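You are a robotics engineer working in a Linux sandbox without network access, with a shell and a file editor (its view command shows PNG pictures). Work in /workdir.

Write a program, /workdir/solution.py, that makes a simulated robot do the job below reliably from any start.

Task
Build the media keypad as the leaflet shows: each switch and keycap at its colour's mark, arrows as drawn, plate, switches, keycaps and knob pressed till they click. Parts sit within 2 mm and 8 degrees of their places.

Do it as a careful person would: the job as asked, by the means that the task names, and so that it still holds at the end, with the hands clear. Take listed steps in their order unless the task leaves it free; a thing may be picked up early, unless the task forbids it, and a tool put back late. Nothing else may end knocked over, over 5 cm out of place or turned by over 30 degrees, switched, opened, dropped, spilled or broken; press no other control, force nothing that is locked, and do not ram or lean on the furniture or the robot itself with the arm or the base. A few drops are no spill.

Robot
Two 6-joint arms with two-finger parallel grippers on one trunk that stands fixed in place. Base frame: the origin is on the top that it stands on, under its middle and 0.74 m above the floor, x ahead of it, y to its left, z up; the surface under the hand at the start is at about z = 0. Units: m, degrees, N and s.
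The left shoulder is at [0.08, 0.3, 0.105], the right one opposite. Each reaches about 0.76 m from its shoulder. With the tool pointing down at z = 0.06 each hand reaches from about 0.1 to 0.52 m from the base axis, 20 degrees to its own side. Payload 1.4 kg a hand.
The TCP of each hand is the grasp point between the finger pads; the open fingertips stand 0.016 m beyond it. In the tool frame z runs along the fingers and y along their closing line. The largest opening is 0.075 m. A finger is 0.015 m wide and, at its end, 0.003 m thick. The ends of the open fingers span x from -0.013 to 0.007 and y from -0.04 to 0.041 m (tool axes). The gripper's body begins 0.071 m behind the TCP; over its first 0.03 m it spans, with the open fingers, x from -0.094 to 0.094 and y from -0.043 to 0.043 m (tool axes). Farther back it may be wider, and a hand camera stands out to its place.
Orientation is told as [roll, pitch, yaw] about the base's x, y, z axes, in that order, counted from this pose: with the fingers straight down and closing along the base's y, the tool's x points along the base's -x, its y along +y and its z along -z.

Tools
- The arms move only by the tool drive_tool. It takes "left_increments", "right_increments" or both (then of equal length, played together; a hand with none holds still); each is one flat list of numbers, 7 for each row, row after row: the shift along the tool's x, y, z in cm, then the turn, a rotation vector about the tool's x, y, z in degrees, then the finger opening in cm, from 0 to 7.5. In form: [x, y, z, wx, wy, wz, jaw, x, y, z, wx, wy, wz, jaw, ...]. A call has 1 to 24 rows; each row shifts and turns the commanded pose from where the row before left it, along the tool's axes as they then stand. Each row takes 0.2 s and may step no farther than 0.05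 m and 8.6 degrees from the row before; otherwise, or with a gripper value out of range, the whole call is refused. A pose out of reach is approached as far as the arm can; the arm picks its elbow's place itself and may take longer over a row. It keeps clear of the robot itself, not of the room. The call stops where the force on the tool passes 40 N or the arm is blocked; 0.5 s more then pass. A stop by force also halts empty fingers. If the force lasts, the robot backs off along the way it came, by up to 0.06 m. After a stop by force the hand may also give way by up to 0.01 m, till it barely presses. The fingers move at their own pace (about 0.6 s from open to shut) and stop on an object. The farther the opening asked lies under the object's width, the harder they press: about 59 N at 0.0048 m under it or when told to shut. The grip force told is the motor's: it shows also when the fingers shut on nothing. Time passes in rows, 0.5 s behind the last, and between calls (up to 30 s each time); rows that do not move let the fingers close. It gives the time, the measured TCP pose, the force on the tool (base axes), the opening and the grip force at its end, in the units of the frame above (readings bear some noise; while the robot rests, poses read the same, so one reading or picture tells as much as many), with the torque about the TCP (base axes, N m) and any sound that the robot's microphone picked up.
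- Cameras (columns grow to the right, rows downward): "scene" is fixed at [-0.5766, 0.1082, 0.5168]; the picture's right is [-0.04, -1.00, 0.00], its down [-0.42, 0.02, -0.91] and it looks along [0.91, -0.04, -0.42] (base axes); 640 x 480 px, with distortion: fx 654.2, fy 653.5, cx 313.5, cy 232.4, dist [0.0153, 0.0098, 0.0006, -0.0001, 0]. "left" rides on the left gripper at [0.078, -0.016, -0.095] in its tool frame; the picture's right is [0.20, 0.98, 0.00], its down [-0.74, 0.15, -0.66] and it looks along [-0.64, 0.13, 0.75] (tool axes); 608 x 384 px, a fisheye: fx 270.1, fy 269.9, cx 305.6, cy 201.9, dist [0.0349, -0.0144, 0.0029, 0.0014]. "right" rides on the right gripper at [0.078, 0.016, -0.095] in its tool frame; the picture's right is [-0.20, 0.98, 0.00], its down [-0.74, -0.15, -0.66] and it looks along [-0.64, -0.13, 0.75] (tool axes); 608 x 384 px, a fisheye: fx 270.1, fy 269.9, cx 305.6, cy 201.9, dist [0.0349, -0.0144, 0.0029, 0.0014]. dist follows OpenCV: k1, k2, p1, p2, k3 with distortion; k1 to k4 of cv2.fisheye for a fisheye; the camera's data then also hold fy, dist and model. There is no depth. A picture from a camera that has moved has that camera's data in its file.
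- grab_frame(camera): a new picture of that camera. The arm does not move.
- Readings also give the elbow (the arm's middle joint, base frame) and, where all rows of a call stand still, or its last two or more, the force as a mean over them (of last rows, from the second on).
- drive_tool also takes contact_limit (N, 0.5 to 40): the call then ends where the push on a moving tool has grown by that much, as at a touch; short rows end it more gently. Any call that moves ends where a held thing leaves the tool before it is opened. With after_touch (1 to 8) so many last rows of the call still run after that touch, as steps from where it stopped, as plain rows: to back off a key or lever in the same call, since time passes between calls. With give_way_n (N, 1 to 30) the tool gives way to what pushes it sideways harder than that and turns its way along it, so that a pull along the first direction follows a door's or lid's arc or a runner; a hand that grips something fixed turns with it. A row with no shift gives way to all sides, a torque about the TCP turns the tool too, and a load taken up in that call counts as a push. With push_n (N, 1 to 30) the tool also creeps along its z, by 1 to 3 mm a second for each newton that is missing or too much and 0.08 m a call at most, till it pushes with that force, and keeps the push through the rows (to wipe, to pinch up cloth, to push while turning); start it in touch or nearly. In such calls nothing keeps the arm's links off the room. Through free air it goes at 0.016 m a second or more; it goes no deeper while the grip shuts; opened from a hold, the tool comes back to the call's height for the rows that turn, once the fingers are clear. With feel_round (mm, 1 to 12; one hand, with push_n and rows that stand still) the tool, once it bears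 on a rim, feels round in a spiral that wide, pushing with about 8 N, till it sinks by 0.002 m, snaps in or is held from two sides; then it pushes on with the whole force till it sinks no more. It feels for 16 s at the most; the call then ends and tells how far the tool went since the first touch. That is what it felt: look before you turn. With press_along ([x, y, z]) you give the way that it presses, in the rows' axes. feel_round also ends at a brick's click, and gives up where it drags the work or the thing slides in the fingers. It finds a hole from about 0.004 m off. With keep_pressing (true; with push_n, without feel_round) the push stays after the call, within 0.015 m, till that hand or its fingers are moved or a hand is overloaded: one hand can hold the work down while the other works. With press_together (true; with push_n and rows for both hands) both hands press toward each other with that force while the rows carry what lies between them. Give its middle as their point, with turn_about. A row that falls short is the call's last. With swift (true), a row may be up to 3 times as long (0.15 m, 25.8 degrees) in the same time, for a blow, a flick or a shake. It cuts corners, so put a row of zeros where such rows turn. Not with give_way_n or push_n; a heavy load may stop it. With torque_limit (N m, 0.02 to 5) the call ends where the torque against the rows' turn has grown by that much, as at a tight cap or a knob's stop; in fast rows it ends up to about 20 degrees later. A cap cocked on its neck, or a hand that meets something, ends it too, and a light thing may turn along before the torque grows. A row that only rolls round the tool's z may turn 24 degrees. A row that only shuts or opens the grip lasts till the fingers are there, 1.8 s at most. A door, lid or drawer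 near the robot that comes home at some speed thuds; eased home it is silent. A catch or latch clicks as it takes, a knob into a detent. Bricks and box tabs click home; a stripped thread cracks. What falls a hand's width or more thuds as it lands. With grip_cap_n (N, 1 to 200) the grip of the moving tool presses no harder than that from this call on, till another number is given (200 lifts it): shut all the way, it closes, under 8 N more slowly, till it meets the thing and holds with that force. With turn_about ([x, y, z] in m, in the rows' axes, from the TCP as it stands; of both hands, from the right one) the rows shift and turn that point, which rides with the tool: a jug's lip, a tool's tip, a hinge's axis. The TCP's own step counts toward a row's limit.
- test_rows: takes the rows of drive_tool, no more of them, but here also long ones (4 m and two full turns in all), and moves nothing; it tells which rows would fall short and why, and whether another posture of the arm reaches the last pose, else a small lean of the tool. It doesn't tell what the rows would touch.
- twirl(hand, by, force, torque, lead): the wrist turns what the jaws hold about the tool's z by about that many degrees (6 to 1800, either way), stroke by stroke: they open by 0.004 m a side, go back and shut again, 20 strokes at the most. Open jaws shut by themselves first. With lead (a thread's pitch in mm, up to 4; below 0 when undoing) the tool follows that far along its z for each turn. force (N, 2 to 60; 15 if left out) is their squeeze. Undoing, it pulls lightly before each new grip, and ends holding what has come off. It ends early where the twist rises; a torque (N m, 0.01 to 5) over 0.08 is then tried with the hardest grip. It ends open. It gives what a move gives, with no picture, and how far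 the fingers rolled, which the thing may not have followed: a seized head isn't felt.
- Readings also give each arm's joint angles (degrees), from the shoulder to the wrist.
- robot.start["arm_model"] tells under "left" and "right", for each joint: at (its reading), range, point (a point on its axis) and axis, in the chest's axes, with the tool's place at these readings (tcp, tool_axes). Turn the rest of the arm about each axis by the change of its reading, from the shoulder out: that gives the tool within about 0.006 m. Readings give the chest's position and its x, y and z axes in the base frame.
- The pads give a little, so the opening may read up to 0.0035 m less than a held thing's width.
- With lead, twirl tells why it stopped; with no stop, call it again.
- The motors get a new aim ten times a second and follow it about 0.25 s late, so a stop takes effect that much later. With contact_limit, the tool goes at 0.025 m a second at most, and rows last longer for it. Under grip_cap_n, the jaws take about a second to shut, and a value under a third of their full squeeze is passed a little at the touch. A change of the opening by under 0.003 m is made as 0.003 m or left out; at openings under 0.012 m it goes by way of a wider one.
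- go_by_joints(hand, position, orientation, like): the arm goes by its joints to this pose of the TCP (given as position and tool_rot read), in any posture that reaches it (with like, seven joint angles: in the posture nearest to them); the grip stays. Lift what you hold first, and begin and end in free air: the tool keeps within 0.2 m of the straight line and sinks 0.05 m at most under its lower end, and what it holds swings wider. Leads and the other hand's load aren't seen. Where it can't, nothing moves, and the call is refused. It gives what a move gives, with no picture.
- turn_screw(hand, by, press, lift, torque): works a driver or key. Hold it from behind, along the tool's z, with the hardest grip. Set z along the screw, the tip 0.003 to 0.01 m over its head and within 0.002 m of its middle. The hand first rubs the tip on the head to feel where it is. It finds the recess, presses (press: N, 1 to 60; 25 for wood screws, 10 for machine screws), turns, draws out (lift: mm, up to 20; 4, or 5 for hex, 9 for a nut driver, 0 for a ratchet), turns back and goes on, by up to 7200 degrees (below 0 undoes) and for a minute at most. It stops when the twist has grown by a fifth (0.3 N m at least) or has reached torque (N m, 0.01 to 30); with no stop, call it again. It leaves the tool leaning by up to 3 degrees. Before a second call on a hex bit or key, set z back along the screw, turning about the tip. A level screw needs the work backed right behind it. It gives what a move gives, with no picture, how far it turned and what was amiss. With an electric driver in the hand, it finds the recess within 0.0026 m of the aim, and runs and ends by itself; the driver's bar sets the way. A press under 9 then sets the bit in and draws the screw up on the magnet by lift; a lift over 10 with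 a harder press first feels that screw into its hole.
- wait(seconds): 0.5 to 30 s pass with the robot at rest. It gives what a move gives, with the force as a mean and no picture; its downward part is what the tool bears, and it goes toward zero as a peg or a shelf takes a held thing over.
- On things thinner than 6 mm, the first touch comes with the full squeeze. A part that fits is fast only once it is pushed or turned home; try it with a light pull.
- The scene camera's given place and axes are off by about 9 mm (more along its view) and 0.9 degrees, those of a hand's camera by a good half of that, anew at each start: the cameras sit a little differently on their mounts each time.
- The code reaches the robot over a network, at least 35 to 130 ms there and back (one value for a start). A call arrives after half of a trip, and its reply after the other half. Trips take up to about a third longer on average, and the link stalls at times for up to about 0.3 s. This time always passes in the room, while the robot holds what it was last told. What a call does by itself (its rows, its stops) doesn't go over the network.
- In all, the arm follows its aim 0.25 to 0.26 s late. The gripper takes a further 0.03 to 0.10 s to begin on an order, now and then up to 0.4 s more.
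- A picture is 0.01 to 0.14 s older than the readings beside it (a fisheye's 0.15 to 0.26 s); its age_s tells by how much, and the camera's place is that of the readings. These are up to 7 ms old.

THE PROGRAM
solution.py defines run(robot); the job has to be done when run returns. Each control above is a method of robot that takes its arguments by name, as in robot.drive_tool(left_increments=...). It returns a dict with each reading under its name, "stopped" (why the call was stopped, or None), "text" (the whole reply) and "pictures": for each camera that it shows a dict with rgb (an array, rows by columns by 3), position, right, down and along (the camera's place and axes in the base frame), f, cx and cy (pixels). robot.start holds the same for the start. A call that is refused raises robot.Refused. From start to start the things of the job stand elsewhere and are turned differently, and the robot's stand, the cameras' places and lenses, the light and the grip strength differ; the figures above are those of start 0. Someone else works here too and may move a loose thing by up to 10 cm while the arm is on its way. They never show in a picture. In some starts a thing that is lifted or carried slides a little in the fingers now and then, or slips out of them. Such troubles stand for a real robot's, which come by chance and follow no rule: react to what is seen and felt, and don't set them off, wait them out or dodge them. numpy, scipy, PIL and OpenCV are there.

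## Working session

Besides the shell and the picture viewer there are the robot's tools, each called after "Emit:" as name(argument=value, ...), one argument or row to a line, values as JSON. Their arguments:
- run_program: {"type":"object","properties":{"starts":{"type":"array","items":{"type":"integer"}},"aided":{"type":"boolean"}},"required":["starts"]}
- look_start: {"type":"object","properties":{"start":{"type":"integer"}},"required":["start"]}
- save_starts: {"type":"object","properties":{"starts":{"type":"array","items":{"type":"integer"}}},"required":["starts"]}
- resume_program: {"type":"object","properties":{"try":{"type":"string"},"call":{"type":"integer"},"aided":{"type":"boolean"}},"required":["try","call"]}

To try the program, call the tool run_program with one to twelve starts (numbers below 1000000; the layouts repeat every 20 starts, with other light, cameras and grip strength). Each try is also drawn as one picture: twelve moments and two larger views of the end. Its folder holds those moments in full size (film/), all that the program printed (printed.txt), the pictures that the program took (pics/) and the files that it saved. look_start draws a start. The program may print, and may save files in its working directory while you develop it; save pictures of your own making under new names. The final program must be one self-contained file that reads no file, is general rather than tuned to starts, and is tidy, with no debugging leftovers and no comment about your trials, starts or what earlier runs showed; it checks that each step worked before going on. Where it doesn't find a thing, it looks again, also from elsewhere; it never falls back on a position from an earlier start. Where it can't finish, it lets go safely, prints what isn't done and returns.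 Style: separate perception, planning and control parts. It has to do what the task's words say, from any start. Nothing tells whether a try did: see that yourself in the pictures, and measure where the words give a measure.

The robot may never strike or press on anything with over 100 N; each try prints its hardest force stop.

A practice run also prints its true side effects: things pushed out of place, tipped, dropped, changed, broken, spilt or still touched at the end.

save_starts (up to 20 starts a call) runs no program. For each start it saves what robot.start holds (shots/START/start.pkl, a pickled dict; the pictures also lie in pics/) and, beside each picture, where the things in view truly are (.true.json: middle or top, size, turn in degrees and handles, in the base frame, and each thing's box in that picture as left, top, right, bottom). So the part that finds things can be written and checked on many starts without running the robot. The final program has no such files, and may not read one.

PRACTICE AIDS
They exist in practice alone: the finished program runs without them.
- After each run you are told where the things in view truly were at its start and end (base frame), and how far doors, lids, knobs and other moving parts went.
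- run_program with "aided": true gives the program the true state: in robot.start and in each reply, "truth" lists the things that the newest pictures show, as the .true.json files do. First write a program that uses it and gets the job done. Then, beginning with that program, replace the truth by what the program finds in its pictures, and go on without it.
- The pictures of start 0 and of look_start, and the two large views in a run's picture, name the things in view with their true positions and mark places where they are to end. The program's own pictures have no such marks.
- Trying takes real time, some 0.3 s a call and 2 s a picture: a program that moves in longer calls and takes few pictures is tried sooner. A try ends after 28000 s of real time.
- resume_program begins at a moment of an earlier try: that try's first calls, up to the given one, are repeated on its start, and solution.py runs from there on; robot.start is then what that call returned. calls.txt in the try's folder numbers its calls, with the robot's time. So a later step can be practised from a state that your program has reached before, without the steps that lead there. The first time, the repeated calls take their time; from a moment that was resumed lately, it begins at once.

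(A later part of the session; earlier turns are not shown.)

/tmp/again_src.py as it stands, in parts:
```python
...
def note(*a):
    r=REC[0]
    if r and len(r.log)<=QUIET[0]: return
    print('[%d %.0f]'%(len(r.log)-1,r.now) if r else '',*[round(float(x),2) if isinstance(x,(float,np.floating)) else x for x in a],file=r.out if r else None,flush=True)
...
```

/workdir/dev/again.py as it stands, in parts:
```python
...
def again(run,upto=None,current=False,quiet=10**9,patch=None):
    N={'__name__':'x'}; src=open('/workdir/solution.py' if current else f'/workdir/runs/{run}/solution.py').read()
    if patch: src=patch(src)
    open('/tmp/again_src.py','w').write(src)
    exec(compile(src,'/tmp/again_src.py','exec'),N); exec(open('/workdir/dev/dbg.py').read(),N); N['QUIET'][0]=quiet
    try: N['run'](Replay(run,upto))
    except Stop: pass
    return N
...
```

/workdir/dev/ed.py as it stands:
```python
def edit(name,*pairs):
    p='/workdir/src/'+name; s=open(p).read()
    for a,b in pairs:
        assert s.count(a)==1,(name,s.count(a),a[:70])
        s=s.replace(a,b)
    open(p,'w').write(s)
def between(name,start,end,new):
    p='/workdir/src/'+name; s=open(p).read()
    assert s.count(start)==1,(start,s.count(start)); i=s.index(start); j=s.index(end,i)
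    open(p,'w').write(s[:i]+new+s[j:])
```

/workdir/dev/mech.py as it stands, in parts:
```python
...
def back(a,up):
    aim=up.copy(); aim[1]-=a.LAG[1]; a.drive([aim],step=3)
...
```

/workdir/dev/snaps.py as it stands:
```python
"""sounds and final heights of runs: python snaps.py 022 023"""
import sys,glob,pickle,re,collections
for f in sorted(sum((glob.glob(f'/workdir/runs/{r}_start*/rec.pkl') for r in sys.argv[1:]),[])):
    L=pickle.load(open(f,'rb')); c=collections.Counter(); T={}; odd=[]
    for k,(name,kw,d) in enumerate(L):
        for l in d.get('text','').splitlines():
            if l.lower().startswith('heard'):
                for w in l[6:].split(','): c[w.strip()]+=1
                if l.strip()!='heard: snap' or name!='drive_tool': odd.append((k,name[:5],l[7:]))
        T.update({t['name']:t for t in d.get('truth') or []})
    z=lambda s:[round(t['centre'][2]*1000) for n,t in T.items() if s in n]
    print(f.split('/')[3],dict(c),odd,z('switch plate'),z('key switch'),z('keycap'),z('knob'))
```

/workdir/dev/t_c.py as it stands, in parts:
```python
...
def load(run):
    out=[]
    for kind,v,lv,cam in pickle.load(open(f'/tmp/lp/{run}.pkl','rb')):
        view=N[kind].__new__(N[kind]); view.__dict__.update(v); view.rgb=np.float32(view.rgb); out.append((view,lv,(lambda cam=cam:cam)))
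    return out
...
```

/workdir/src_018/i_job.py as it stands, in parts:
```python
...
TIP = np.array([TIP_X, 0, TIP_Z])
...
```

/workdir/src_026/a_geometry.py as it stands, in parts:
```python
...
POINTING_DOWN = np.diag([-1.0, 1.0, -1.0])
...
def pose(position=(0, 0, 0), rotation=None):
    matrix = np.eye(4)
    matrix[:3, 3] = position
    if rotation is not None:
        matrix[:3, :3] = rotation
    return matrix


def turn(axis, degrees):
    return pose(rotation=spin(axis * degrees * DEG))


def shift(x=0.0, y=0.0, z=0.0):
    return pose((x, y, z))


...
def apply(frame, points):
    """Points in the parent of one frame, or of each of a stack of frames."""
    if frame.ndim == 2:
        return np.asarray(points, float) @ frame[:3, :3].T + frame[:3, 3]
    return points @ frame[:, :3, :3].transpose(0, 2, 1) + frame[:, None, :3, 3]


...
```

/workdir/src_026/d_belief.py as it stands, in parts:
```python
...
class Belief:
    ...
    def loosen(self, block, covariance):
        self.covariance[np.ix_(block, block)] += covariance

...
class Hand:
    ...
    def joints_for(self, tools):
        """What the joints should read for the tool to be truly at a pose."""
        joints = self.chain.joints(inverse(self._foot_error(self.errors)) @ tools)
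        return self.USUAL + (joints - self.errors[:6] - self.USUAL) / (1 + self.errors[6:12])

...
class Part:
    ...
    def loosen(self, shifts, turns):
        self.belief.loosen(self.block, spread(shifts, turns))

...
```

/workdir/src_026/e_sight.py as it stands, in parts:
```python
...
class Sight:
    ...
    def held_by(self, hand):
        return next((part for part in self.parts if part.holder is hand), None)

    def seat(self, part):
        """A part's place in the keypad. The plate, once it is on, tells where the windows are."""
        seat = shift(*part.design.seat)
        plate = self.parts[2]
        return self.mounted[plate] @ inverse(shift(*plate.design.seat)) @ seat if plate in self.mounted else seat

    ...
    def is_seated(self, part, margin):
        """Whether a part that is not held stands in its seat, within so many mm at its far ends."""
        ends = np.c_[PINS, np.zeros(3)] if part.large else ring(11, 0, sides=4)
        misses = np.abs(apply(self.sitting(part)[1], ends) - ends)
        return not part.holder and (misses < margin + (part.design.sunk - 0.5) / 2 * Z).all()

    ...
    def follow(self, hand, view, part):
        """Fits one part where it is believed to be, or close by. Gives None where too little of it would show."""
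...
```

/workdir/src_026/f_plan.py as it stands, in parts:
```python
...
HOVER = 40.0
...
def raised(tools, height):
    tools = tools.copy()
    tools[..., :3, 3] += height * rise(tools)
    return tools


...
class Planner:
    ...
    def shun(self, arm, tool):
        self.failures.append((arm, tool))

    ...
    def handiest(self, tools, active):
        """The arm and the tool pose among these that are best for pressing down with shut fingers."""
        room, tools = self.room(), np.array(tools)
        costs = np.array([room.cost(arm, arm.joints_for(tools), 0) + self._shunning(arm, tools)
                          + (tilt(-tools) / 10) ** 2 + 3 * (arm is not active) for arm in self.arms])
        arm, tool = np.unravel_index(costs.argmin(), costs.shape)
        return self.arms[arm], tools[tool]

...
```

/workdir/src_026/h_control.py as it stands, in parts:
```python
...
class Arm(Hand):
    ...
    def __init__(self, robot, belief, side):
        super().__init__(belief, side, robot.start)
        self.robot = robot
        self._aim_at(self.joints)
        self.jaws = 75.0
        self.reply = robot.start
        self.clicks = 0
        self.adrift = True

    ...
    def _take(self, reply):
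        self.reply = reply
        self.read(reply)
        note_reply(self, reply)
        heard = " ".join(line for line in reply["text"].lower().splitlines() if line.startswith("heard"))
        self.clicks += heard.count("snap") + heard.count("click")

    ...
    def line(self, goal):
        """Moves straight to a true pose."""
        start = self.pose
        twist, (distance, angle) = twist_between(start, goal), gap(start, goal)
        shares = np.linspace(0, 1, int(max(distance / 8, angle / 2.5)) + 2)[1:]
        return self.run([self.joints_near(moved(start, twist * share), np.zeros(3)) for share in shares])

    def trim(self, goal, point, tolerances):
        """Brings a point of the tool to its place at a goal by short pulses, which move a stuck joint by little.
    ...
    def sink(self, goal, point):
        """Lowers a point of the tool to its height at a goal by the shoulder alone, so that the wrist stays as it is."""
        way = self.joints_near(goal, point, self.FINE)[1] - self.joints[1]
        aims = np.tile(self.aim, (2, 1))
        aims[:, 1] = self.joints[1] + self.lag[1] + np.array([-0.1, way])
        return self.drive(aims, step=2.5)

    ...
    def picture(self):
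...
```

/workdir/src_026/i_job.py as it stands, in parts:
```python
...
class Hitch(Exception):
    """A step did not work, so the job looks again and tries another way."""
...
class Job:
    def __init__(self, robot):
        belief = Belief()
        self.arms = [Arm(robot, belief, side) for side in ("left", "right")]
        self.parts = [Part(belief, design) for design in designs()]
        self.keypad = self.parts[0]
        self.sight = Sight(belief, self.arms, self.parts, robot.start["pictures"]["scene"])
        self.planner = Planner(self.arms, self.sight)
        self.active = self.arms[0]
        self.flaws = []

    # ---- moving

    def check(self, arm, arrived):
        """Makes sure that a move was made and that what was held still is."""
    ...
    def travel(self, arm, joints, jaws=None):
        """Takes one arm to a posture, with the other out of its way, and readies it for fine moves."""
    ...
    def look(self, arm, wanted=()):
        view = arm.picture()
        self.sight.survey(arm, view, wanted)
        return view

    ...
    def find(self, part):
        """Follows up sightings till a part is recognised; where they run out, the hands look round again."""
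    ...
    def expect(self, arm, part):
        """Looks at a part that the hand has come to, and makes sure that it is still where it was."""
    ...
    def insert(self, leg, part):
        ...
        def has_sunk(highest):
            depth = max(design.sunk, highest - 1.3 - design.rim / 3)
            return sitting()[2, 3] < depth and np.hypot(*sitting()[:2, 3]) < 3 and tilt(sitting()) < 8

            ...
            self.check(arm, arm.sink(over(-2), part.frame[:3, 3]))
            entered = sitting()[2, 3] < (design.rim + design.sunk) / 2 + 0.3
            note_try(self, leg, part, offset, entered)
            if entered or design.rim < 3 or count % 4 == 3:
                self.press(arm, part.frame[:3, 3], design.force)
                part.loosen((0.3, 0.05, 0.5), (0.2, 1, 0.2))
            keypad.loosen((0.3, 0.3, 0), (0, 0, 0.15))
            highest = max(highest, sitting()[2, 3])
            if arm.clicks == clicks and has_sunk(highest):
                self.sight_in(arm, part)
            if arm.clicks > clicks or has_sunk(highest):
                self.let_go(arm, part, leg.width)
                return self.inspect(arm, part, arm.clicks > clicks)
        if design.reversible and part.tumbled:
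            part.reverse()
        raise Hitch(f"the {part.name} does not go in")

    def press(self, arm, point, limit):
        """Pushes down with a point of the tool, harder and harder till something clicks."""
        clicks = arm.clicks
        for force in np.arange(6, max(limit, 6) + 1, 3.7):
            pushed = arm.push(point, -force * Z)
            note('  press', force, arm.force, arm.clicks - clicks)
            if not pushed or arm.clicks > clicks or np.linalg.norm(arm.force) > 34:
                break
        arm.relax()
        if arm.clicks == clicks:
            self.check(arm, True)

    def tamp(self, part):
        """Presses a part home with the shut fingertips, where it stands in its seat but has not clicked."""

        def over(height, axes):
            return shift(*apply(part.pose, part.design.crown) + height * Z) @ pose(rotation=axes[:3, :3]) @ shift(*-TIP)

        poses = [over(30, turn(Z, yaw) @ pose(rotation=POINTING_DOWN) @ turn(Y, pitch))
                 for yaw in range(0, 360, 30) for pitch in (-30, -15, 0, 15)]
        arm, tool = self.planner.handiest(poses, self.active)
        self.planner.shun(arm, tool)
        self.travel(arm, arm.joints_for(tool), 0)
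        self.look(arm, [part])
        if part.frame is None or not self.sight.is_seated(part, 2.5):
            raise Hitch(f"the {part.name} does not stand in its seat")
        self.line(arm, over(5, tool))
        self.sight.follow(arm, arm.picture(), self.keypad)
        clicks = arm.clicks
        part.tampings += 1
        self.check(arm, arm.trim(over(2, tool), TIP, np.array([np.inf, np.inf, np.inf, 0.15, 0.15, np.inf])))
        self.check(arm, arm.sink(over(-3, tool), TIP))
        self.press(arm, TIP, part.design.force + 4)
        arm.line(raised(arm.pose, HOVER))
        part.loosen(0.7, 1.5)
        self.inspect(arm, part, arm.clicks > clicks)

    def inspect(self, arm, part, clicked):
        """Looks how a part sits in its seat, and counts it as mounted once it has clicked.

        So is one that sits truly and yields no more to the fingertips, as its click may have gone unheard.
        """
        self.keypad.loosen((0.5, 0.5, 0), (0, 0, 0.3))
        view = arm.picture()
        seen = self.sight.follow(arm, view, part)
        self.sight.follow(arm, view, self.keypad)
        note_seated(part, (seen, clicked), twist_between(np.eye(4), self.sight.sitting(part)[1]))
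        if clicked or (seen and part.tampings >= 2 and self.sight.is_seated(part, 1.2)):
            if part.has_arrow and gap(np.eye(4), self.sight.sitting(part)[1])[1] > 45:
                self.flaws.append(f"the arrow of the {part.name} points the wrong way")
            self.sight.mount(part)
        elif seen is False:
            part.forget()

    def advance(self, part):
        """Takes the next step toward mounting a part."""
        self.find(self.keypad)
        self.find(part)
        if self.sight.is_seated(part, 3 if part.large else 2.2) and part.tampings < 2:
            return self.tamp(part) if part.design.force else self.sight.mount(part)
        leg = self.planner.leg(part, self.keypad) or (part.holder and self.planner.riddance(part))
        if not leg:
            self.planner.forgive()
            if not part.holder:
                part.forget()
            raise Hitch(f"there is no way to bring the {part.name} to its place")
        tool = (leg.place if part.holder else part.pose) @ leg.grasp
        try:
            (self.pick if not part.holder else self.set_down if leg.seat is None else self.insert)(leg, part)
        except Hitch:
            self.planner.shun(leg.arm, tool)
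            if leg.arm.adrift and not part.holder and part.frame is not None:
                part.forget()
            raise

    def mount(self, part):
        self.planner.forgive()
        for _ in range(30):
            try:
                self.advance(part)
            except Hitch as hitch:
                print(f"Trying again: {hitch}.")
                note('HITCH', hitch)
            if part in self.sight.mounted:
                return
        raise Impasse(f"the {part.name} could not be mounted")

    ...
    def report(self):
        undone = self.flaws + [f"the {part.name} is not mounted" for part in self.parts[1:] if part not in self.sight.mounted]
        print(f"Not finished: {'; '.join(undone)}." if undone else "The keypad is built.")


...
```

```bash
cd /workdir/dev; cat > t_e.py <<'E'
from ed import *
edit('h_control.py',
('''        self.clicks += heard.count("snap") + heard.count("click")''','''        self.clicks += heard.count("snap") + heard.count("click") - heard.count("pop")'''),
('''        self.clicks = 0
''','''        self.clicks = 0     # how many it has heard, less the pops of parts that came loose again
'''))
between('i_job.py','    def tamp(self, part):','    def inspect(self','''    def point_at(self, spot):
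        """Brings the shut fingertips of the handier arm over a spot, and tells which arm that is."""
        poses = [shift(*spot + 30 * Z) @ turn(Z, yaw) @ pose(rotation=POINTING_DOWN) @ turn(Y, pitch) @ shift(*-TIP)
                 for yaw in range(0, 360, 30) for pitch in (-30, -15, 0, 15)]
        arm, tool = self.planner.handiest(poses, self.active)
        self.planner.shun(arm, tool)
        self.travel(arm, arm.joints_for(tool), 0)
        return arm

    def poke(self, arm, part, point, force):
        """Presses on the point of a part that the shut fingertips stand over."""
        axes = pose(rotation=arm.pose[:3, :3])

        def over(height):
            return shift(*apply(part.pose, point) + height * Z) @ axes @ shift(*-TIP)

        self.line(arm, over(5))
        self.sight.follow(arm, arm.picture(), self.keypad)
        self.check(arm, arm.trim(over(2), TIP, np.array([np.inf, np.inf, np.inf, 0.15, 0.15, np.inf])))
        self.check(arm, arm.sink(over(-3), TIP))
        self.press(arm, TIP, force)
        arm.line(raised(arm.pose, HOVER))

    def tamp(self, part):
        """Presses a part home that stands in its seat but has not clicked."""
        arm = self.point_at(apply(part.pose, part.design.crown))
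        self.look(arm, [part])
        if part.frame is None or not self.sight.is_seated(part, 2.5):
            raise Hitch(f"the {part.name} does not stand in its seat")
        clicks = arm.clicks
        part.tampings += 1
        self.poke(arm, part, part.design.crown, part.design.force + 4)
        part.loosen(0.7, 1.5)
        self.inspect(arm, part, arm.clicks > clicks)

    def missing_clicks(self):
        return sum(part.design.force > 0 for part in self.sight.mounted) - sum(arm.clicks for arm in self.arms)

    def secure(self):
        """Where a mounted part has popped loose, presses on the top of each stack in turn till it has clicked back."""
        mounted = self.sight.mounted
        tops = list({part.design.seat[0]: part for part in mounted if part.design.force}.values())
        for top in 2 * (tops[:0:-1] or tops):
            if self.missing_clicks() > self.excused:
                print(f"A part has come loose, so the {top.name} is pressed again.")
                with contextlib.suppress(Hitch):
                    self.find(self.keypad)
                    crown = apply(mounted[top], top.design.crown)
                    arm = self.point_at(apply(self.keypad.pose, crown))
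                    self.expect(arm, self.keypad)
                    self.poke(arm, self.keypad, crown, max(part.design.force for part in mounted))
        self.excused = max(self.missing_clicks(), 0)

''')
edit('i_job.py',
('''        self.flaws = []

''','''        self.excused = 0    # the missing clicks that pressing again has not brought back
        self.flaws = []

'''),
('''            if arm.clicks == clicks and has_sunk(highest):''','''            if arm.clicks <= clicks and has_sunk(highest):'''),
('''        if arm.clicks == clicks:
''','''        if arm.clicks <= clicks:
'''),
('''            if part in self.sight.mounted:
                return
''','''            if not part.holder:
                self.secure()
            if part in self.sight.mounted:
                return
'''),
('''        print(f"Not finished''','''        if self.missing_clicks() > 0:
            undone.append("not every mounted part was heard to click")
        print(f"Not finished'''))
E
python t_e.py; cat > test_pop.py <<'E'

_press=Job.press; _inspect=Job.inspect; _secure=Job.secure
def variant(job): return int(round(abs(job.arms[0].robot.start['left_position'][0])*1e4))%3
def press(self,arm,point,limit):
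    held=self.sight.held_by(arm)
    if held and held.name=='switch plate': limit=6; note('VARIANT',variant(self))
    return _press(self,arm,point,limit)
def inspect(self,arm,part,clicked): return _inspect(self,arm,part,clicked or part.name=='switch plate')
def secure(self):
    if len(self.sight.mounted)>=(2,4,13)[variant(self)]: _secure(self)
Job.press,Job.inspect,Job.secure=press,inspect,secure
E
python build.py test_pop.py; python - <<'E'
import pickle,glob
for f in sorted(glob.glob('/workdir/runs/026_*/rec.pkl')):
    L=pickle.load(open(f,'rb')); print(f,int(round(abs(L[0][2]['left_position'][0])*1e4))%3)
E
```

```text
/workdir/runs/026_start140/rec.pkl 2
/workdir/runs/026_start141/rec.pkl 1
/workdir/runs/026_start146/rec.pkl 2
/workdir/runs/026_start149/rec.pkl 1
/workdir/runs/026_start151/rec.pkl 2
/workdir/runs/026_start152/rec.pkl 1
/workdir/runs/026_start154/rec.pkl 1
/workdir/runs/026_start155/rec.pkl 1
/workdir/runs/026_start156/rec.pkl 0
/workdir/runs/026_start159/rec.pkl 1
/workdir/runs/026_start179/rec.pkl 2
/workdir/runs/026_start199/rec.pkl 1
```

Emit:
run_program(
  starts=[156,141,152,146,151,140],
  aided=true,
)

```text
start 156: the program ran to its end; ended at 864 s after 741 calls; force stops 0; side effects: none; picture: runs/027_start156/film.png
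truly, at the start (base frame, m): keypad case middle [0.256, 0.178, 0.012], turned 106.0 degrees; circuit board middle [0.381, 0.41, 0.018], turned 128.0 degrees; switch plate middle [0.526, 0.168, 0.016], turned -136.0 degrees; red key switch middle [0.226, -0.147, 0.009], turned 54.0 degrees; yellow key switch middle [0.289, -0.061, 0.009], turned -129.0 degrees; green key switch middle [0.044, -0.133, 0.009], turned 36.0 degrees; blue key switch middle [0.186, -0.026, 0.014], turned -135.0 degrees; purple key switch middle [0.26, -0.104, 0.009], turned 175.0 degrees; red keycap middle [0.142, 0.077, 0.006], turned 166.0 degrees; yellow keycap middle [0.07, -0.083, 0.006], turned -111.0 degrees; green keycap middle [0.18, 0.049, 0.006], turned 156.0 degrees; blue keycap middle [-0.05, -0.068, 0.006], turned -9.0 degrees; purple keycap middle [0.123, 0.126, 0.006], turned 65.0 degrees; volume knob middle [0.354, 0.039, 0.008], turned -118.0 degrees; board rest middle [0.33, 0.351, 0.007], turned -154.0 degrees; computer mouse middle [0.272, -0.421, 0.019], turned -120.0 degrees
truly, at the end (base frame, m): keypad case middle [0.256, 0.178, 0.012], turned 106.0 degrees; circuit board middle [0.256, 0.178, 0.025], turned 106.0 degrees; switch plate middle [0.256, 0.178, 0.019], turned 106.0 degrees; red key switch middle [0.274, 0.116, 0.023], turned 16.0 degrees; yellow key switch middle [0.268, 0.138, 0.023], turned 106.0 degrees; green key switch middle [0.261, 0.161, 0.023], turned 106.0 degrees; blue key switch middle [0.255, 0.183, 0.023], turned 16.0 degrees; purple key switch middle [0.248, 0.205, 0.023], turned -73.0 degrees; red keycap middle [0.274, 0.116, 0.034], turned -164.0 degrees; yellow keycap middle [0.268, 0.138, 0.034], turned 107.0 degrees;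 green keycap middle [0.261, 0.161, 0.034], turned 106.0 degrees; blue keycap middle [0.255, 0.183, 0.034], turned 106.0 degrees; purple keycap middle [0.248, 0.205, 0.034], turned 106.0 degrees; volume knob middle [0.24, 0.234, 0.031], turned -127.0 degrees; computer mouse middle [0.272, -0.421, 0.019], turned -120.0 degrees; board rest middle [0.33, 0.351, 0.007], turned -154.0 degrees
A part has come loose, so the switch plate is pressed again.
The keypad is built.
cpu 66 calls 742

start 141: the program ran to its end; ended at 812 s after 653 calls; force stops 0; side effects: none; picture: runs/027_start141/film.png
truly, at the start (base frame, m): keypad case middle [0.322, 0.419, 0.012], turned 95.0 degrees; circuit board middle [0.405, 0.045, 0.01], turned -134.0 degrees; switch plate middle [0.542, 0.308, 0.016], turned -129.0 degrees; red key switch middle [0.217, -0.132, 0.009], turned -70.0 degrees; yellow key switch middle [0.268, 0.081, 0.009], turned 179.0 degrees; green key switch middle [0.258, -0.146, 0.009], turned -144.0 degrees; blue key switch middle [0.312, -0.063, 0.009], turned 32.0 degrees; purple key switch middle [0.197, -0.015, 0.014], turned -135.0 degrees; red keycap middle [0.305, 0.057, 0.006], turned 98.0 degrees; yellow keycap middle [0.184, -0.086, 0.006], turned -142.0 degrees; green keycap middle [0.172, 0.092, 0.006], turned -32.0 degrees; blue keycap middle [0.106, -0.09, 0.006], turned 109.0 degrees; purple keycap middle [0.092, 0.002, 0.006], turned 83.0 degrees; volume knob middle [0.291, 0.117, 0.008], turned -123.0 degrees; board rest middle [0.452, 0.339, 0.007], turned -135.0 degrees; computer mouse middle [0.307, -0.386, 0.019], turned -120.0 degrees
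truly, at the end (base frame, m): keypad case middle [0.322, 0.419, 0.012], turned 95.0 degrees; circuit board middle [0.321, 0.42, 0.025], turned 95.0 degrees; switch plate middle [0.322, 0.419, 0.019], turned 95.0 degrees; red key switch middle [0.327, 0.356, 0.023], turned -85.0 degrees; red keycap middle [0.327, 0.356, 0.034], turned -85.0 degrees; yellow keycap middle [0.325, 0.379, 0.034], turned 96.0 degrees; green keycap middle [0.323, 0.402, 0.034], turned 95.0 degrees; blue keycap middle [0.321, 0.424, 0.034], turned 95.0 degrees; purple keycap middle [0.319, 0.447, 0.034], turned -174.0 degrees; volume knob middle [0.316, 0.477, 0.031], turned -17.0 degrees; computer mouse middle [0.307, -0.386, 0.019], turned -120.0 degrees; board rest middle [0.452, 0.339, 0.007], turned -135.0 degrees; switch holder middle [0.197, -0.015, 0.004], turned -135.0 degrees; plate rest middle [0.542, 0.308, 0.007], turned -129.0 degrees; leaflet middle [0.536, -0.11, 0.133], turned -130.0 degrees
A part has come loose, so the yellow key switch is pressed again.
Trying again: there is no way to bring the green keycap to its place.
The keypad is built.
cpu 61 calls 654

start 152: the program ran to its end; ended at 801 s after 690 calls; force stops 0; side effects: none; picture: runs/027_start152/film.png
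truly, at the start (base frame, m): keypad case middle [0.365, 0.137, 0.012], turned -128.0 degrees; circuit board middle [0.293, 0.293, 0.01], turned -74.0 degrees; switch plate middle [0.537, 0.278, 0.016], turned -152.0 degrees; red key switch middle [0.234, -0.108, 0.009], turned 81.0 degrees; yellow key switch middle [0.239, 0.087, 0.009], turned 153.0 degrees; green key switch middle [0.184, -0.081, 0.009], turned 56.0 degrees; blue key switch middle [0.288, -0.004, 0.009], turned 18.0 degrees; purple key switch middle [0.224, -0.047, 0.009], turned 129.0 degrees; red keycap middle [0.16, 0.079, 0.006], turned 70.0 degrees; yellow keycap middle [0.082, 0.111, 0.006], turned -166.0 degrees; blue keycap middle [0.081, 0.007, 0.006], turned -138.0 degrees; purple keycap middle [0.147, 0.147, 0.006], turned -113.0 degrees; volume knob middle [0.351, 0.033, 0.008], turned -113.0 degrees; board rest middle [0.452, 0.339, 0.007], turned -135.0 degrees; computer mouse middle [0.307, -0.386, 0.019], turned -120.0 degrees; plate rest middle [0.537, 0.278, 0.007], turned -152.0 degrees
truly, at the end (base frame, m): keypad case middle [0.365, 0.137, 0.012], turned -128.0 degrees; circuit board middle [0.364, 0.137, 0.025], turned -128.0 degrees; switch plate middle [0.365, 0.137, 0.019], turned -128.0 degrees; purple key switch middle [0.348, 0.115, 0.023], turned 52.0 degrees; red keycap middle [0.404, 0.188, 0.034], turned -127.0 degrees; yellow keycap middle [0.39, 0.17, 0.034], turned -128.0 degrees; green keycap middle [0.376, 0.151, 0.034], turned -127.0 degrees; blue keycap middle [0.362, 0.133, 0.034], turned -127.0 degrees; purple keycap middle [0.348, 0.115, 0.034], turned -37.0 degrees; volume knob middle [0.329, 0.091, 0.031], turned -147.0 degrees; computer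 mouse middle [0.307, -0.386, 0.019], turned -120.0 degrees; board rest middle [0.452, 0.339, 0.007], turned -135.0 degrees; switch holder middle [0.197, -0.015, 0.004], turned -135.0 degrees; plate rest middle [0.538, 0.278, 0.007], turned -152.0 degrees; leaflet middle [0.507, -0.011, 0.133], turned -132.0 degrees
Trying again: the yellow key switch has turned in the fingers.
A part has come loose, so the yellow key switch is pressed again.
Trying again: the right arm was stopped on its way.
The keypad is built.
cpu 64 calls 691

start 146: the program ran to its end; ended at 1084 s after 890 calls; force stops 0; side effects: none; picture: runs/027_start146/film.png
truly, at the start (base frame, m): keypad case middle [0.389, 0.093, 0.012], turned 117.0 degrees; circuit board middle [0.221, 0.238, 0.01], turned 118.0 degrees; switch plate middle [0.514, 0.241, 0.016], turned -99.0 degrees; red key switch middle [0.209, 0.064, 0.009], turned 0.0 degrees; yellow key switch middle [0.295, 0.076, 0.009], turned -154.0 degrees; green key switch middle [0.151, -0.137, 0.009], turned -128.0 degrees; blue key switch middle [0.219, -0.006, 0.014], turned -134.0 degrees; purple key switch middle [0.195, -0.03, 0.014], turned -134.0 degrees; red keycap middle [0.107, 0.1, 0.006], turned -49.0 degrees; yellow keycap middle [0.264, -0.068, 0.006], turned 133.0 degrees; green keycap middle [0.103, 0.166, 0.006], turned 173.0 degrees; blue keycap middle [0.082, -0.093, 0.006], turned -165.0 degrees; purple keycap middle [0.173, 0.134, 0.006], turned 129.0 degrees; volume knob middle [0.339, -0.038, 0.008], turned -18.0 degrees; board rest middle [0.416, 0.303, 0.007], turned -135.0 degrees; plate rest middle [0.514, 0.241, 0.007], turned -99.0 degrees
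truly, at the end (base frame, m): keypad case middle [0.389, 0.093, 0.012], turned 117.0 degrees; circuit board middle [0.389, 0.093, 0.025], turned 117.0 degrees; switch plate middle [0.389, 0.093, 0.019], turned 117.0 degrees; red key switch middle [0.418, 0.036, 0.023], turned -152.0 degrees; yellow key switch middle [0.408, 0.057, 0.023], turned -63.0 degrees; green key switch middle [0.397, 0.077, 0.023], turned -64.0 degrees; blue key switch middle [0.387, 0.098, 0.023], turned 117.0 degrees; purple key switch middle [0.376, 0.118, 0.023], turned -63.0 degrees; red keycap middle [0.418, 0.036, 0.034], turned -153.0 degrees; yellow keycap middle [0.408, 0.057, 0.034], turned 118.0 degrees; green keycap middle [0.397, 0.077, 0.034], turned 117.0 degrees; blue keycap middle [0.387, 0.098, 0.034], turned 117.0 degrees; purple keycap middle [0.376, 0.118, 0.034], turned -153.0 degrees; volume knob middle [0.362, 0.145, 0.031], turned -139.0 degrees; computer mouse middle [0.272, -0.421, 0.019], turned -120.0 degrees; board rest middle [0.416, 0.303, 0.007], turned -135.0 degrees
Trying again: the yellow key switch slipped out of the fingers.
Trying again: the green key switch has turned in the fingers.
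The keypad is built.
cpu 100 calls 891

start 151: the program ran to its end; ended at 1112 s after 971 calls; force stops 0; side effects: none; picture: runs/027_start151/film.png
truly, at the start (base frame, m): keypad case middle [0.386, 0.095, 0.012], turned -29.0 degrees; circuit board middle [0.281, 0.299, 0.01], turned -20.0 degrees; switch plate middle [0.581, 0.253, 0.016], turned -156.0 degrees; red key switch middle [0.223, -0.037, 0.009], turned 144.0 degrees; yellow key switch middle [0.262, 0.178, 0.009], turned -21.0 degrees; green key switch middle [0.192, -0.135, 0.009], turned 23.0 degrees; blue key switch middle [0.205, -0.002, 0.014], turned -137.0 degrees; purple key switch middle [0.181, -0.025, 0.014], turned -137.0 degrees; red keycap middle [0.17, 0.101, 0.006], turned 134.0 degrees; yellow keycap middle [0.12, 0.109, 0.006], turned -149.0 degrees; green keycap middle [0.17, 0.253, 0.006], turned -34.0 degrees; blue keycap middle [0.229, -0.104, 0.006], turned -83.0 degrees; purple keycap middle [0.059, 0.149, 0.006], turned -113.0 degrees; volume knob middle [0.441, -0.02, 0.008], turned 131.0 degrees; board rest middle [0.452, 0.339, 0.007], turned -135.0 degrees; computer mouse middle [0.307, -0.386, 0.019], turned -120.0 degrees
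truly, at the end (base frame, m): keypad case middle [0.386, 0.094, 0.012], turned -29.0 degrees; circuit board middle [0.387, 0.095, 0.025], turned -29.0 degrees; switch plate middle [0.387, 0.094, 0.019], turned -29.0 degrees; red key switch middle [0.331, 0.125, 0.023], turned 150.0 degrees; yellow key switch middle [0.351, 0.114, 0.023], turned 61.0 degrees; green key switch middle [0.371, 0.103, 0.023], turned -29.0 degrees; blue key switch middle [0.391, 0.091, 0.023], turned -29.0 degrees; purple key switch middle [0.411, 0.08, 0.023], turned -29.0 degrees; red keycap middle [0.331, 0.125, 0.034], turned -29.0 degrees; yellow keycap middle [0.351, 0.114, 0.034], turned -28.0 degrees; green keycap middle [0.371, 0.103, 0.034], turned -28.0 degrees; blue keycap middle [0.391, 0.091, 0.034], turned -30.0 degrees; purple keycap middle [0.411, 0.08, 0.034], turned -29.0 degrees; volume knob middle [0.437, 0.066, 0.031], turned 137.0 degrees; computer mouse middle [0.307, -0.386, 0.019], turned -120.0 degrees; board rest middle [0.452, 0.339, 0.007], turned -135.0 degrees
Trying again: something lies where the part was to be set down.
Trying again: the purple key switch does not lie as it did.
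Trying again: there is no way to bring the red keycap to its place.
A part has come loose, so the volume knob is pressed again.
A part has come loose, so the purple keycap is pressed again.
A part has come loose, so the blue keycap is pressed again.
A part has come loose, so the green keycap is pressed again.
A part has come loose, so the yellow keycap is pressed again.
A part has come loose, so the red keycap is pressed again.
A part has come loose, so the volume knob is pressed again.
A part has come loose, so the purple keycap is pressed again.
A part has come loose, so the blue keycap is pressed again.
A part has come loose, so the green keycap is pressed again.
A part has come loose, so the yellow keycap is pressed again.
A part has come loose, so the red keycap is pressed again.
Not finished: not every mounted part was heard to click.
cpu 89 calls 972

start 140: the program ran to its end; ended at 1438 s after 1164 calls; force stops 0; side effects: none; picture: runs/027_start140/film.png
truly, at the start (base frame, m): keypad case middle [0.371, 0.094, 0.012], turned -58.0 degrees; circuit board middle [0.298, 0.303, 0.01], turned -109.0 degrees; switch plate middle [0.521, 0.183, 0.016], turned -116.0 degrees; red key switch middle [0.372, -0.048, 0.009], turned 75.0 degrees; yellow key switch middle [0.336, 0.007, 0.009], turned -16.0 degrees; green key switch middle [0.2, -0.087, 0.009], turned -148.0 degrees; blue key switch middle [0.293, -0.009, 0.009], turned -56.0 degrees; purple key switch middle [0.156, 0.024, 0.009], turned 88.0 degrees; red keycap middle [0.139, 0.121, 0.006], turned -179.0 degrees; yellow keycap middle [0.035, 0.092, 0.006], turned -155.0 degrees; green keycap middle [0.213, 0.157, 0.006], turned -26.0 degrees; blue keycap middle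 [0.171, -0.167, 0.006], turned 175.0 degrees; purple keycap middle [0.202, 0.06, 0.006], turned -126.0 degrees; volume knob middle [0.278, 0.076, 0.008], turned -132.0 degrees; board rest middle [0.473, 0.297, 0.007], turned -153.0 degrees; computer mouse middle [0.272, -0.421, 0.019], turned -120.0 degrees
truly, at the end (base frame, m): keypad case middle [0.371, 0.094, 0.012], turned -58.0 degrees; circuit board middle [0.371, 0.094, 0.025], turned -58.0 degrees; switch plate middle [0.371, 0.094, 0.019], turned -58.0 degrees; red key switch middle [0.338, 0.148, 0.023], turned -58.0 degrees; yellow key switch middle [0.35, 0.129, 0.023], turned 32.0 degrees; green key switch middle [0.362, 0.109, 0.023], turned 121.0 degrees; blue key switch middle [0.374, 0.09, 0.023], turned -59.0 degrees; purple key switch middle [0.386, 0.07, 0.023], turned 123.0 degrees; red keycap middle [0.338, 0.148, 0.034], turned -58.0 degrees; yellow keycap middle [0.35, 0.129, 0.034], turned -58.0 degrees; green keycap middle [0.362, 0.109, 0.034], turned -58.0 degrees; blue keycap middle [0.374, 0.09, 0.034], turned -58.0 degrees; purple keycap middle [0.386, 0.07, 0.034], turned 122.0 degrees; volume knob middle [0.402, 0.045, 0.031], turned 175.0 degrees; computer mouse middle [0.272, -0.421, 0.019], turned -120.0 degrees; switch holder middle [0.162, -0.05, 0.004], turned -135.0 degrees
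Trying again: the circuit board slipped out of the fingers.
Trying again: the purple key switch slipped out of the fingers.
Trying again: something lies where the part was to be set down.
Trying again: something lies where the part was to be set down.
A part has come loose, so the volume knob is pressed again.
A part has come loose, so the purple keycap is pressed again.
A part has come loose, so the blue keycap is pressed again.
A part has come loose, so the green keycap is pressed again.
A part has come loose, so the yellow keycap is pressed again.
A part has come loose, so the red keycap is pressed again.
A part has come loose, so the volume knob is pressed again.
A part has come loose, so the purple keycap is pressed again.
A part has come loose, so the blue keycap is pressed again.
A part has come loose, so the green keycap is pressed again.
A part has come loose, so the yellow keycap is pressed again.
A part has come loose, so the red keycap is pressed again.
Not finished: not every mounted part was heard to click.
cpu 130 calls 1165
```

```bash
cd /workdir; python dev/snaps.py 027; for s in 146 151 140; do echo == $s; grep -E "TRY|press|SEATED|snap|HITCH|pop" runs/027_start$s/notes.txt | cut -c1-140 | sed -n 3,60p; done
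```

```text
027_start140 {'snap': 11} [] [19] [23, 23, 23, 23, 23] [34, 34, 34, 34, 34] [31]
027_start141 {'snap': 12} [] [19] [23, 23, 23, 23, 23] [34, 34, 34, 34, 34] [31]
027_start146 {'snap': 12, 'thud': 1} [(213, 'drive', 'thud'), (535, 'drive', 'snap, snap')] [19] [23, 23, 23, 23, 23] [34, 34, 34, 34, 34] [31]
027_start151 {'snap': 11} [] [19] [23, 23, 23, 23, 23] [34, 34, 34, 34, 34] [31]
027_start152 {'snap': 12} [] [19] [23, 23, 23, 23, 23] [34, 34, 34, 34, 34] [31]
027_start156 {'snap': 12} [] [19] [23, 23, 23, 23, 23] [34, 34, 34, 34, 34] [31]
== 146
[97 135] SEATED circuit board (True, False) [ 0.5 -0.5 -0.1 -0.6 -0.1 -0.1] [389.  94.  25.] yaw 117 tilt 0
[140 188] TRY switch plate [0. 0.] True [ 0.8  0.   1.4  0.9 -0.7 -0.1] F [-0.7  0.4  2.5]
[141 189]   press 6.0 [ 0.2 -0.7  6.8] 0
[149 195] SEATED switch plate (True, True) [ 0.1 -0.2  1.9 -0.3 -0.   0. ] [389.  93.  20.] yaw 117 tilt 0
[183 235] TRY red key switch [0. 0.] True [ 0.5 -0.1  1.1 -0.5 -0.7 -0. ] F [0.1 1.1 1.7]
[184 236] TEXT None heard: snap
[184 236]   press 6.0 [ 1.5 -0.9  6.6] 1
[190 242] SEATED red key switch (True, True) [ 0.1 -0.5 -0.3 -1.7  0.1 -0. ] [419.  36.  24.] yaw -152 tilt 0
[217 272] HITCH the yellow key switch slipped out of the fingers
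[448 601] TRY yellow key switch [0. 0.] True [ 1.2  0.3  0.7 -0.  -1.3 -0.1] F [-2.   2.   1.1]
[449 602] TEXT None heard: snap
[449 602]   press 6.0 [-1.3  0.   7.4] 1
[455 607] SEATED yellow key switch (True, True) [-0.2  0.2  0.4 -0.   1.4 -0.3] [408.  57.  24.] yaw -63 tilt 0
[496 657] TRY green key switch [0. 0.] False [ 0.8  0.3  3.9  0.6 -0.8  0. ] F [-1.8  0.3  2. ]
[499 659] HITCH the green key switch has turned in the fingers
[517 684] TRY green key switch [0. 0.] False [ 0.5  0.4  3.5  0.8 -0.8  0.4] F [-3.6  2.2  1.8]
[532 699] TRY green key switch [0. 0.] True [ 0.7  0.3  2.9  0.4 -1.  -0.1] F [-2.3  2.   4.1]
[533 700]   press 6.0 [-0.8  1.3  6.6] 0
[534 702]   press 9.7 [-0.8 -0.5 10.6] 0
[535 703] TEXT None heard: snap, snap
[535 703]   press 13.4 [ 1.3 -2.5 13.7] 2
[541 708] SEATED green key switch (True, True) [-0.5 -0.4 -0.1 -0.3  0.7 -0.7] [397.  77.  23.] yaw -64 tilt 0
[573 746] TRY blue key switch [0. 0.] True [ 0.9  0.4  0.5  0.6 -1.5  0. ] F [-1.8  0.7  0.4]
[574 747] TEXT None heard: snap
[574 747]   press 6.0 [ 1.7 -1.8  7.7] 1
[580 752] SEATED blue key switch (True, True) [-0.4 -0.4  0.  -1.5  2.  -0.2] [387.  98.  23.] yaw 117 tilt 0
[615 789] TRY purple key switch [0. 0.] False [ 1.1  0.5  3.8  0.2 -1.   0.1] F [-0.4  0.7  3.3]
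[623 796] TRY purple key switch [0. 0.] True [ 0.6  0.5 -0.1  0.4 -0.4  0.1] F [-0.5  0.2  3.2]
[624 798] TEXT None heard: snap
[624 798]   press 6.0 [ 0.8 -0.6  8. ] 1
[630 802] SEATED purple key switch (True, True) [-0.1  0.2 -0.   1.1 -0.1 -0.1] [376. 118.  23.] yaw -63 tilt 0
[661 835] TRY red keycap [0. 0.] True [-0.7 -0.2  0.1  0.2 -0.4 -0.3] F [ 0.8 -1.   1.2]
[662 836] TEXT None heard: snap
[662 836]   press 6.0 [-0.8  0.4  5.8] 1
[668 842] SEATED red keycap (True, True) [ 0.1  0.5 -0.6  1.5  0.4 -1.3] [418.  36.  34.] yaw -153 tilt 0
[707 884] TRY yellow keycap [0. 0.] True [ 1.3  0.2 -0.1  1.  -0.5  0.3] F [-2.1  1.2 -1.3]
[708 885]   press 6.0 [-0.2  0.   6.7] 0
[709 886] TEXT None heard: snap
[709 886]   press 9.7 [ 0.  -1.7  9.2] 1
[715 891] SEATED yellow keycap (True, True) [ 1.4 -0.   1.4 -0.8 -0.7  1. ] [408.  57.  34.] yaw 118 tilt 0
[751 931] TRY green keycap [0. 0.] True [ 1.2  0.2 -0.2  0.2 -0.2 -0.2] F [-2.3  0.4 -0.1]
[752 932]   press 6.0 [ 1.1 -1.1  8.3] 0
[753 933] TEXT None heard: snap
[753 933]   press 9.7 [ 1.8 -0.7 12.7] 1
[759 938] SEATED green keycap (True, True) [ 0.8 -0.   0.2  0.5 -0.1 -1.1] [397.  77.  34.] yaw 117 tilt 0
[795 978] TRY blue keycap [0. 0.] True [ 0.8 -0.   0.5  0.5  0.   0.3] F [-2.1  2.3  1.1]
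[796 979]   press 6.0 [-0.7 -1.   5.8] 0
[797 980] TEXT None heard: snap
[797 980]   press 9.7 [ 0.4 -0.4  9.9] 1
[803 985] SEATED blue keycap (True, True) [ 1.1  0.   0.8  0.5 -0.6 -0.7] [387.  98.  34.] yaw 117 tilt 0
[833 1018] TRY purple keycap [0. 0.] True [ 0.7  0.3  0.3  0.4 -0.5  0.2] F [-1.3  1.1  3.1]
[834 1019]   press 6.0 [-0.8  0.7  6.3] 0
[835 1020] TEXT None heard: snap
[835 1020]   press 9.7 [ 0.3  0.1 10.8] 1
[841 1025] SEATED purple keycap (True, True) [ 0.7 -0.   0.7  0.6 -0.6 -0.5] [376. 118.  34.] yaw -153 tilt 0
[880 1072] TRY volume knob [0. 0.] True [ 0.6  0.6  1.6  0.6 -2.6 -0. ] F [-1.5  0.8  2.5]
[881 1072]   press 6.0 [ 1.  -0.5  6.5] 0
[882 1074]   press 9.7 [ 1.9 -1.3 12.5] 0
== 151
[92 125] SEATED circuit board (True, False) [ 0.1 -0.9  1.3  0.1 -0.2  0.2] [386.  94.  25.] yaw -29 tilt 0
[113 151] HITCH something lies where the part was to be set down
[193 255] TRY switch plate [0. 0.] True [-0.8  0.3  2.5  0.1  0.7  0.1] F [-1.6  0.8  1.7]
[194 257]   press 6.0 [-2.1  1.   5.3] 0
[202 263] SEATED switch plate (True, True) [-0.7  0.1  1.9  0.6  0.  -0.1] [387.  94.  20.] yaw -30 tilt 0
[233 297] TRY red key switch [0. 0.] True [-0.6  0.4  0.9  1.5  0.9 -0.4] F [-0.2  0.6  1.1]
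[234 298]   press 6.0 [ 1.1 -1.2  6.8] 0
[235 299] TEXT None heard: snap
[235 299]   press 9.7 [ 0.5  0.6 10. ] 1
[241 304] SEATED red key switch (True, True) [-0.1  0.1 -0.7  0.9 -0.6 -1. ] [330. 126.  24.] yaw 150 tilt 0
[279 343] TRY yellow key switch [0. 0.] True [-0.4  0.2  1.6  0.3  0.9  0.2] F [ 0.1 -0.6  1.8]
[280 344]   press 6.0 [-0.2 -0.3  6.6] 0
[281 345] TEXT None heard: snap
[281 345]   press 9.7 [ 0.5 -0.4 11.2] 1
[287 350] SEATED yellow key switch (True, True) [-0.  -0.   0.6 -0.2 -1.1  0.2] [350. 115.  24.] yaw 60 tilt 0
[318 382] TRY green key switch [0. 0.] True [-0.7  0.2  0.9  0.   1.5  0.1] F [-0.7  0.6  2.7]
[319 383]   press 6.0 [-1.   1.   5.8] 0
[320 384] TEXT None heard: snap
[320 384]   press 9.7 [-1.3 -0.2 11.8] 1
[326 389] SEATED green key switch (True, True) [-0.4 -0.   0.6  0.1  1.1 -0.2] [371. 103.  24.] yaw -30 tilt 0
[362 430] TRY blue key switch [0. 0.] True [-0.7 -0.3  0.6 -0.   1.9  0.4] F [-1.6  0.7  1.1]
[363 431]   press 6.0 [ 0.6 -0.4  7.2] 0
[364 432] TEXT None heard: snap
[364 432]   press 9.7 [ 0.5 -0.7 11.6] 1
[370 437] SEATED blue key switch (True, True) [-0.2  0.3 -0.4  1.2 -0.2 -0.3] [390.  92.  24.] yaw -29 tilt 0
[375 444] HITCH the purple key switch does not lie as it did
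[409 484] TRY purple key switch [0. 0.] False [-0.7  0.5  3.8 -0.1  1.2 -0. ] F [-2.2  0.6  2.7]
[420 495] TRY purple key switch [0. 0.] True [ 0.2  0.4 -0.1  0.   1.1  0. ] F [-1.1  1.   4.2]
[421 496]   press 6.0 [-0.2 -0.8  6.6] 0
[422 497] TEXT None heard: snap
[422 497]   press 9.7 [-0.1 -1.2 11.1] 1
[428 502] SEATED purple key switch (True, True) [ 0.1  0.3  0.7  0.3  1.1 -0.5] [411.  81.  24.] yaw -30 tilt 0
[428 502] HITCH there is no way to bring the red keycap to its place
[463 544] TRY red keycap [0. 0.] True [-0.4  0.2 -0.2  0.7  0.6 -0.3] F [-0.8  0.3  2.6]
[464 546]   press 6.0 [-0.2  0.6  5.5] 0
[465 546] TEXT None heard: snap
[465 546]   press 9.7 [ 0.   0.5 10.9] 1
[471 552] SEATED red keycap (True, True) [-0.2  0.  -1.4 -0.5  1.4 -1.1] [330. 126.  36.] yaw -29 tilt 0
[503 586] TRY yellow keycap [0. 0.] True [-1.  -0.1  0.9 -0.3  0.5  0.4] F [ 0.9 -1.3  3.3]
[504 587] TEXT None heard: snap
[504 587]   press 6.0 [0.8 0.  8.2] 1
[510 592] SEATED yellow keycap (True, True) [-0.4 -0.  -0.  -0.4 -0.6  0.6] [351. 115.  36.] yaw -28 tilt 0
[571 659] TRY green keycap [0. 0.] True [-1.4  0.1  0.7 -0.2  0.7  0.2] F [-0.4 -0.2  1.4]
[572 660]   press 6.0 [ 0.2 -1.2  6.8] 0
[573 661] TEXT None heard: snap
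[573 661]   press 9.7 [ 2.5 -1.1 12.3] 1
[579 666] SEATED green keycap (True, True) [-0.5 -0.1  0.1 -0.   0.5  0.5] [370. 104.  36.] yaw -29 tilt 0
[608 695] TRY blue keycap [0. 0.] True [-0.5  0.4  1.1 -0.   0.6  0.1] F [-1.8  0.2  1.1]
[609 696]   press 6.0 [-1.4  1.1  6.1] 0
[610 697] TEXT None heard: snap
[610 697]   press 9.7 [-2.4  0.6 10.3] 1
[616 702] SEATED blue keycap (True, True) [-0.5  0.  -0.3  0.3  1.6 -1.1] [391.  92.  36.] yaw -30 tilt 0
[682 776] TRY purple keycap [0. 0.] True [-0.7 -0.4  0.4 -0.4  0.7  0.3] F [-1.2  1.6  2.5]
[683 777]   press 6.0 [ 1.9 -0.2  8.8] 0
[684 778] TEXT None heard: snap
[684 778]   press 9.7 [-0.6  0.2 10.4] 1
[690 784] SEATED purple keycap (True, True) [-0.   0.8 -0.2  2.3 -0.  -0.2] [411.  81.  36.] yaw -29 tilt 0
[724 818] TRY volume knob [0. 0.] True [-1.1  0.3  0.4  0.3  1.8  0.3] F [ 0.7 -0.1  2. ]
== 140
[121 164]   press 6.0 [-1.   2.   5.3] 0
[129 170] SEATED circuit board (True, False) [-0.2  0.5 -0.7  0.5 -1.2  0. ] [371.  94.  25.] yaw -58 tilt 0
[164 211] TRY switch plate [0. 0.] True [-1.   0.4  2.4  0.2  0.9 -0.2] F [-0.8  1.2  2. ]
[165 212]   press 6.0 [ 0.7 -0.6  7.7] 0
[173 218] SEATED switch plate (True, True) [-0.9  0.6  2.7  0.6  0.3 -0.3] [371.  93.  20.] yaw -58 tilt 0
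[213 267] TRY red key switch [0. 0.] True [-1.3 -0.1  0.8 -0.4  1.4  0.1] F [-2.2 -0.1  3. ]
[214 268]   press 6.0 [0.9 1.  7.2] 0
[215 269] TEXT None heard: snap
[215 269]   press 9.7 [ 0.4 -0.1 12. ] 1
[221 274] SEATED red key switch (True, True) [ 0.6 -0.1 -1.  -0.8 -0.2 -0.2] [337. 148.  24.] yaw -58 tilt 0
[255 310] TRY yellow key switch [0. 0.] True [-0.9 -0.2  1.1 -0.2  1.4 -0.2] F [ 0.4 -0.5  2.7]
[256 311]   press 6.0 [ 2.6 -1.1  6.5] 0
[257 312] TEXT None heard: snap
[257 312]   press 9.7 [ 1.4 -0.8 12. ] 1
[263 317] SEATED yellow key switch (True, True) [-0.1  0.1 -0.1  1.1  0.2 -0.1] [349. 129.  24.] yaw 32 tilt 0
[294 351] TRY green key switch [0. 0.] False [-1.4 -0.7  3.6 -0.4  1.3  0.3] F [-0.2  0.8  4.3]
[303 359] TRY green key switch [0. 0.] True [-0.2 -0.2 -0.1 -0.7  1.6  0. ] F [-1.8  1.2  1. ]
[304 360] TEXT None heard: snap
[304 360]   press 6.0 [ 1.8 -0.3  9.1] 1
[310 365] SEATED green key switch (True, True) [-0.3  0.   0.6 -0.4  0.5 -0.3] [362. 109.  24.] yaw 121 tilt 0
[352 410] TRY blue key switch [0. 0.] True [-1.   0.2  0.4 -0.3  1.7 -0.1] F [ 0.1 -0.3  3.7]
[353 411]   press 6.0 [ 0.4 -1.2  6.6] 0
[354 412] TEXT None heard: snap
[354 412]   press 9.7 [ 0.   0.7 11. ] 1
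[360 417] SEATED blue key switch (True, True) [-0.3  0.4 -0.1  2.1  1.6 -1. ] [374.  89.  24.] yaw -59 tilt 0
[383 441] HITCH the purple key switch slipped out of the fingers
[607 789] TRY purple key switch [0. 0.] True [-0.6 -0.7  0.9 -1.1  1.2 -0.3] F [-4.5 -3.   1.1]
[608 790]   press 6.0 [ 1.4 -0.1  7.2] 0
[609 792]   press 9.7 [ 0.   0.1 10.9] 0
[610 793] TEXT None heard: snap
[610 793]   press 13.4 [ 3.4  1.4 16.3] 1
[616 798] SEATED purple key switch (True, True) [ 0.4 -0.2  0.6  0.3 -1.3  0.2] [386.  70.  24.] yaw 123 tilt 0
[652 845] TRY red keycap [0. 0.] True [-0.6  0.5  0.1 -0.3  0.6 -0.1] F [-1.9  0.5  2.6]
[653 846]   press 6.0 [-2.   1.6  4.7] 0
[654 847] TEXT None heard: snap
[654 847]   press 9.7 [ 1.7  0.1 11.5] 1
[660 852] SEATED red keycap (True, True) [-0.1 -0.4 -0.7 -1.9 -0.5  0.1] [338. 148.  36.] yaw -58 tilt 0
[723 929] TRY yellow keycap [0. 0.] True [-0.9 -0.6  0.2 -1.   0.7  0.4] F [-1.7  1.4  2. ]
[724 930]   press 6.0 [ 1.5 -1.4  7.7] 0
[725 931] TEXT None heard: snap
[725 931]   press 9.7 [ 0.2 -0.6 10.6] 1
[731 936] SEATED yellow keycap (True, True) [-0.1 -0.1 -1.  -1.2  1.1  0.1] [350. 129.  36.] yaw -58 tilt 0
[759 964] TRY green keycap [0. 0.] True [-0.8  0.   0.3 -0.3  0.5  0.3] F [-1.9  0.   2.9]
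[760 965]   press 6.0 [-0.1  0.3  6. ] 0
[761 966] TEXT None heard: snap
[761 966]   press 9.7 [ 0.2  0.2 11.1] 1
[767 971] SEATED green keycap (True, True) [ 0.   0.  -0.9 -0.7  0.8  0.3] [362. 109.  36.] yaw -58 tilt 0
[790 998] HITCH something lies where the part was to be set down
[794 1004] HITCH something lies where the part was to be set down
[840 1062] TRY blue keycap [0. 0.] True [-0.5 -0.4  0.1 -0.3  0.3  0. ] F [-0.3 -0.1  2.3]
[841 1063]   press 6.0 [-0.6  0.2  7.4] 0
[842 1064] TEXT None heard: snap
[842 1064]   press 9.7 [ 2.   0.5 11.8] 1
[848 1069] SEATED blue keycap (True, True) [-0.3 -0.1 -0.4 -0.2 -0.  -0.9] [374.  90.  36.] yaw -58 tilt 0
[878 1103] TRY purple keycap [0. 0.] True [-0.1 -0.1  0.  -0.3  0.6 -0.1] F [-0.9  0.5  2. ]
[879 1105]   press 6.0 [ 0.8 -1.2  8.9] 0
[880 1106] TEXT None heard: snap
[880 1106]   press 9.7 [-2.2  1.2  9.4] 1
```

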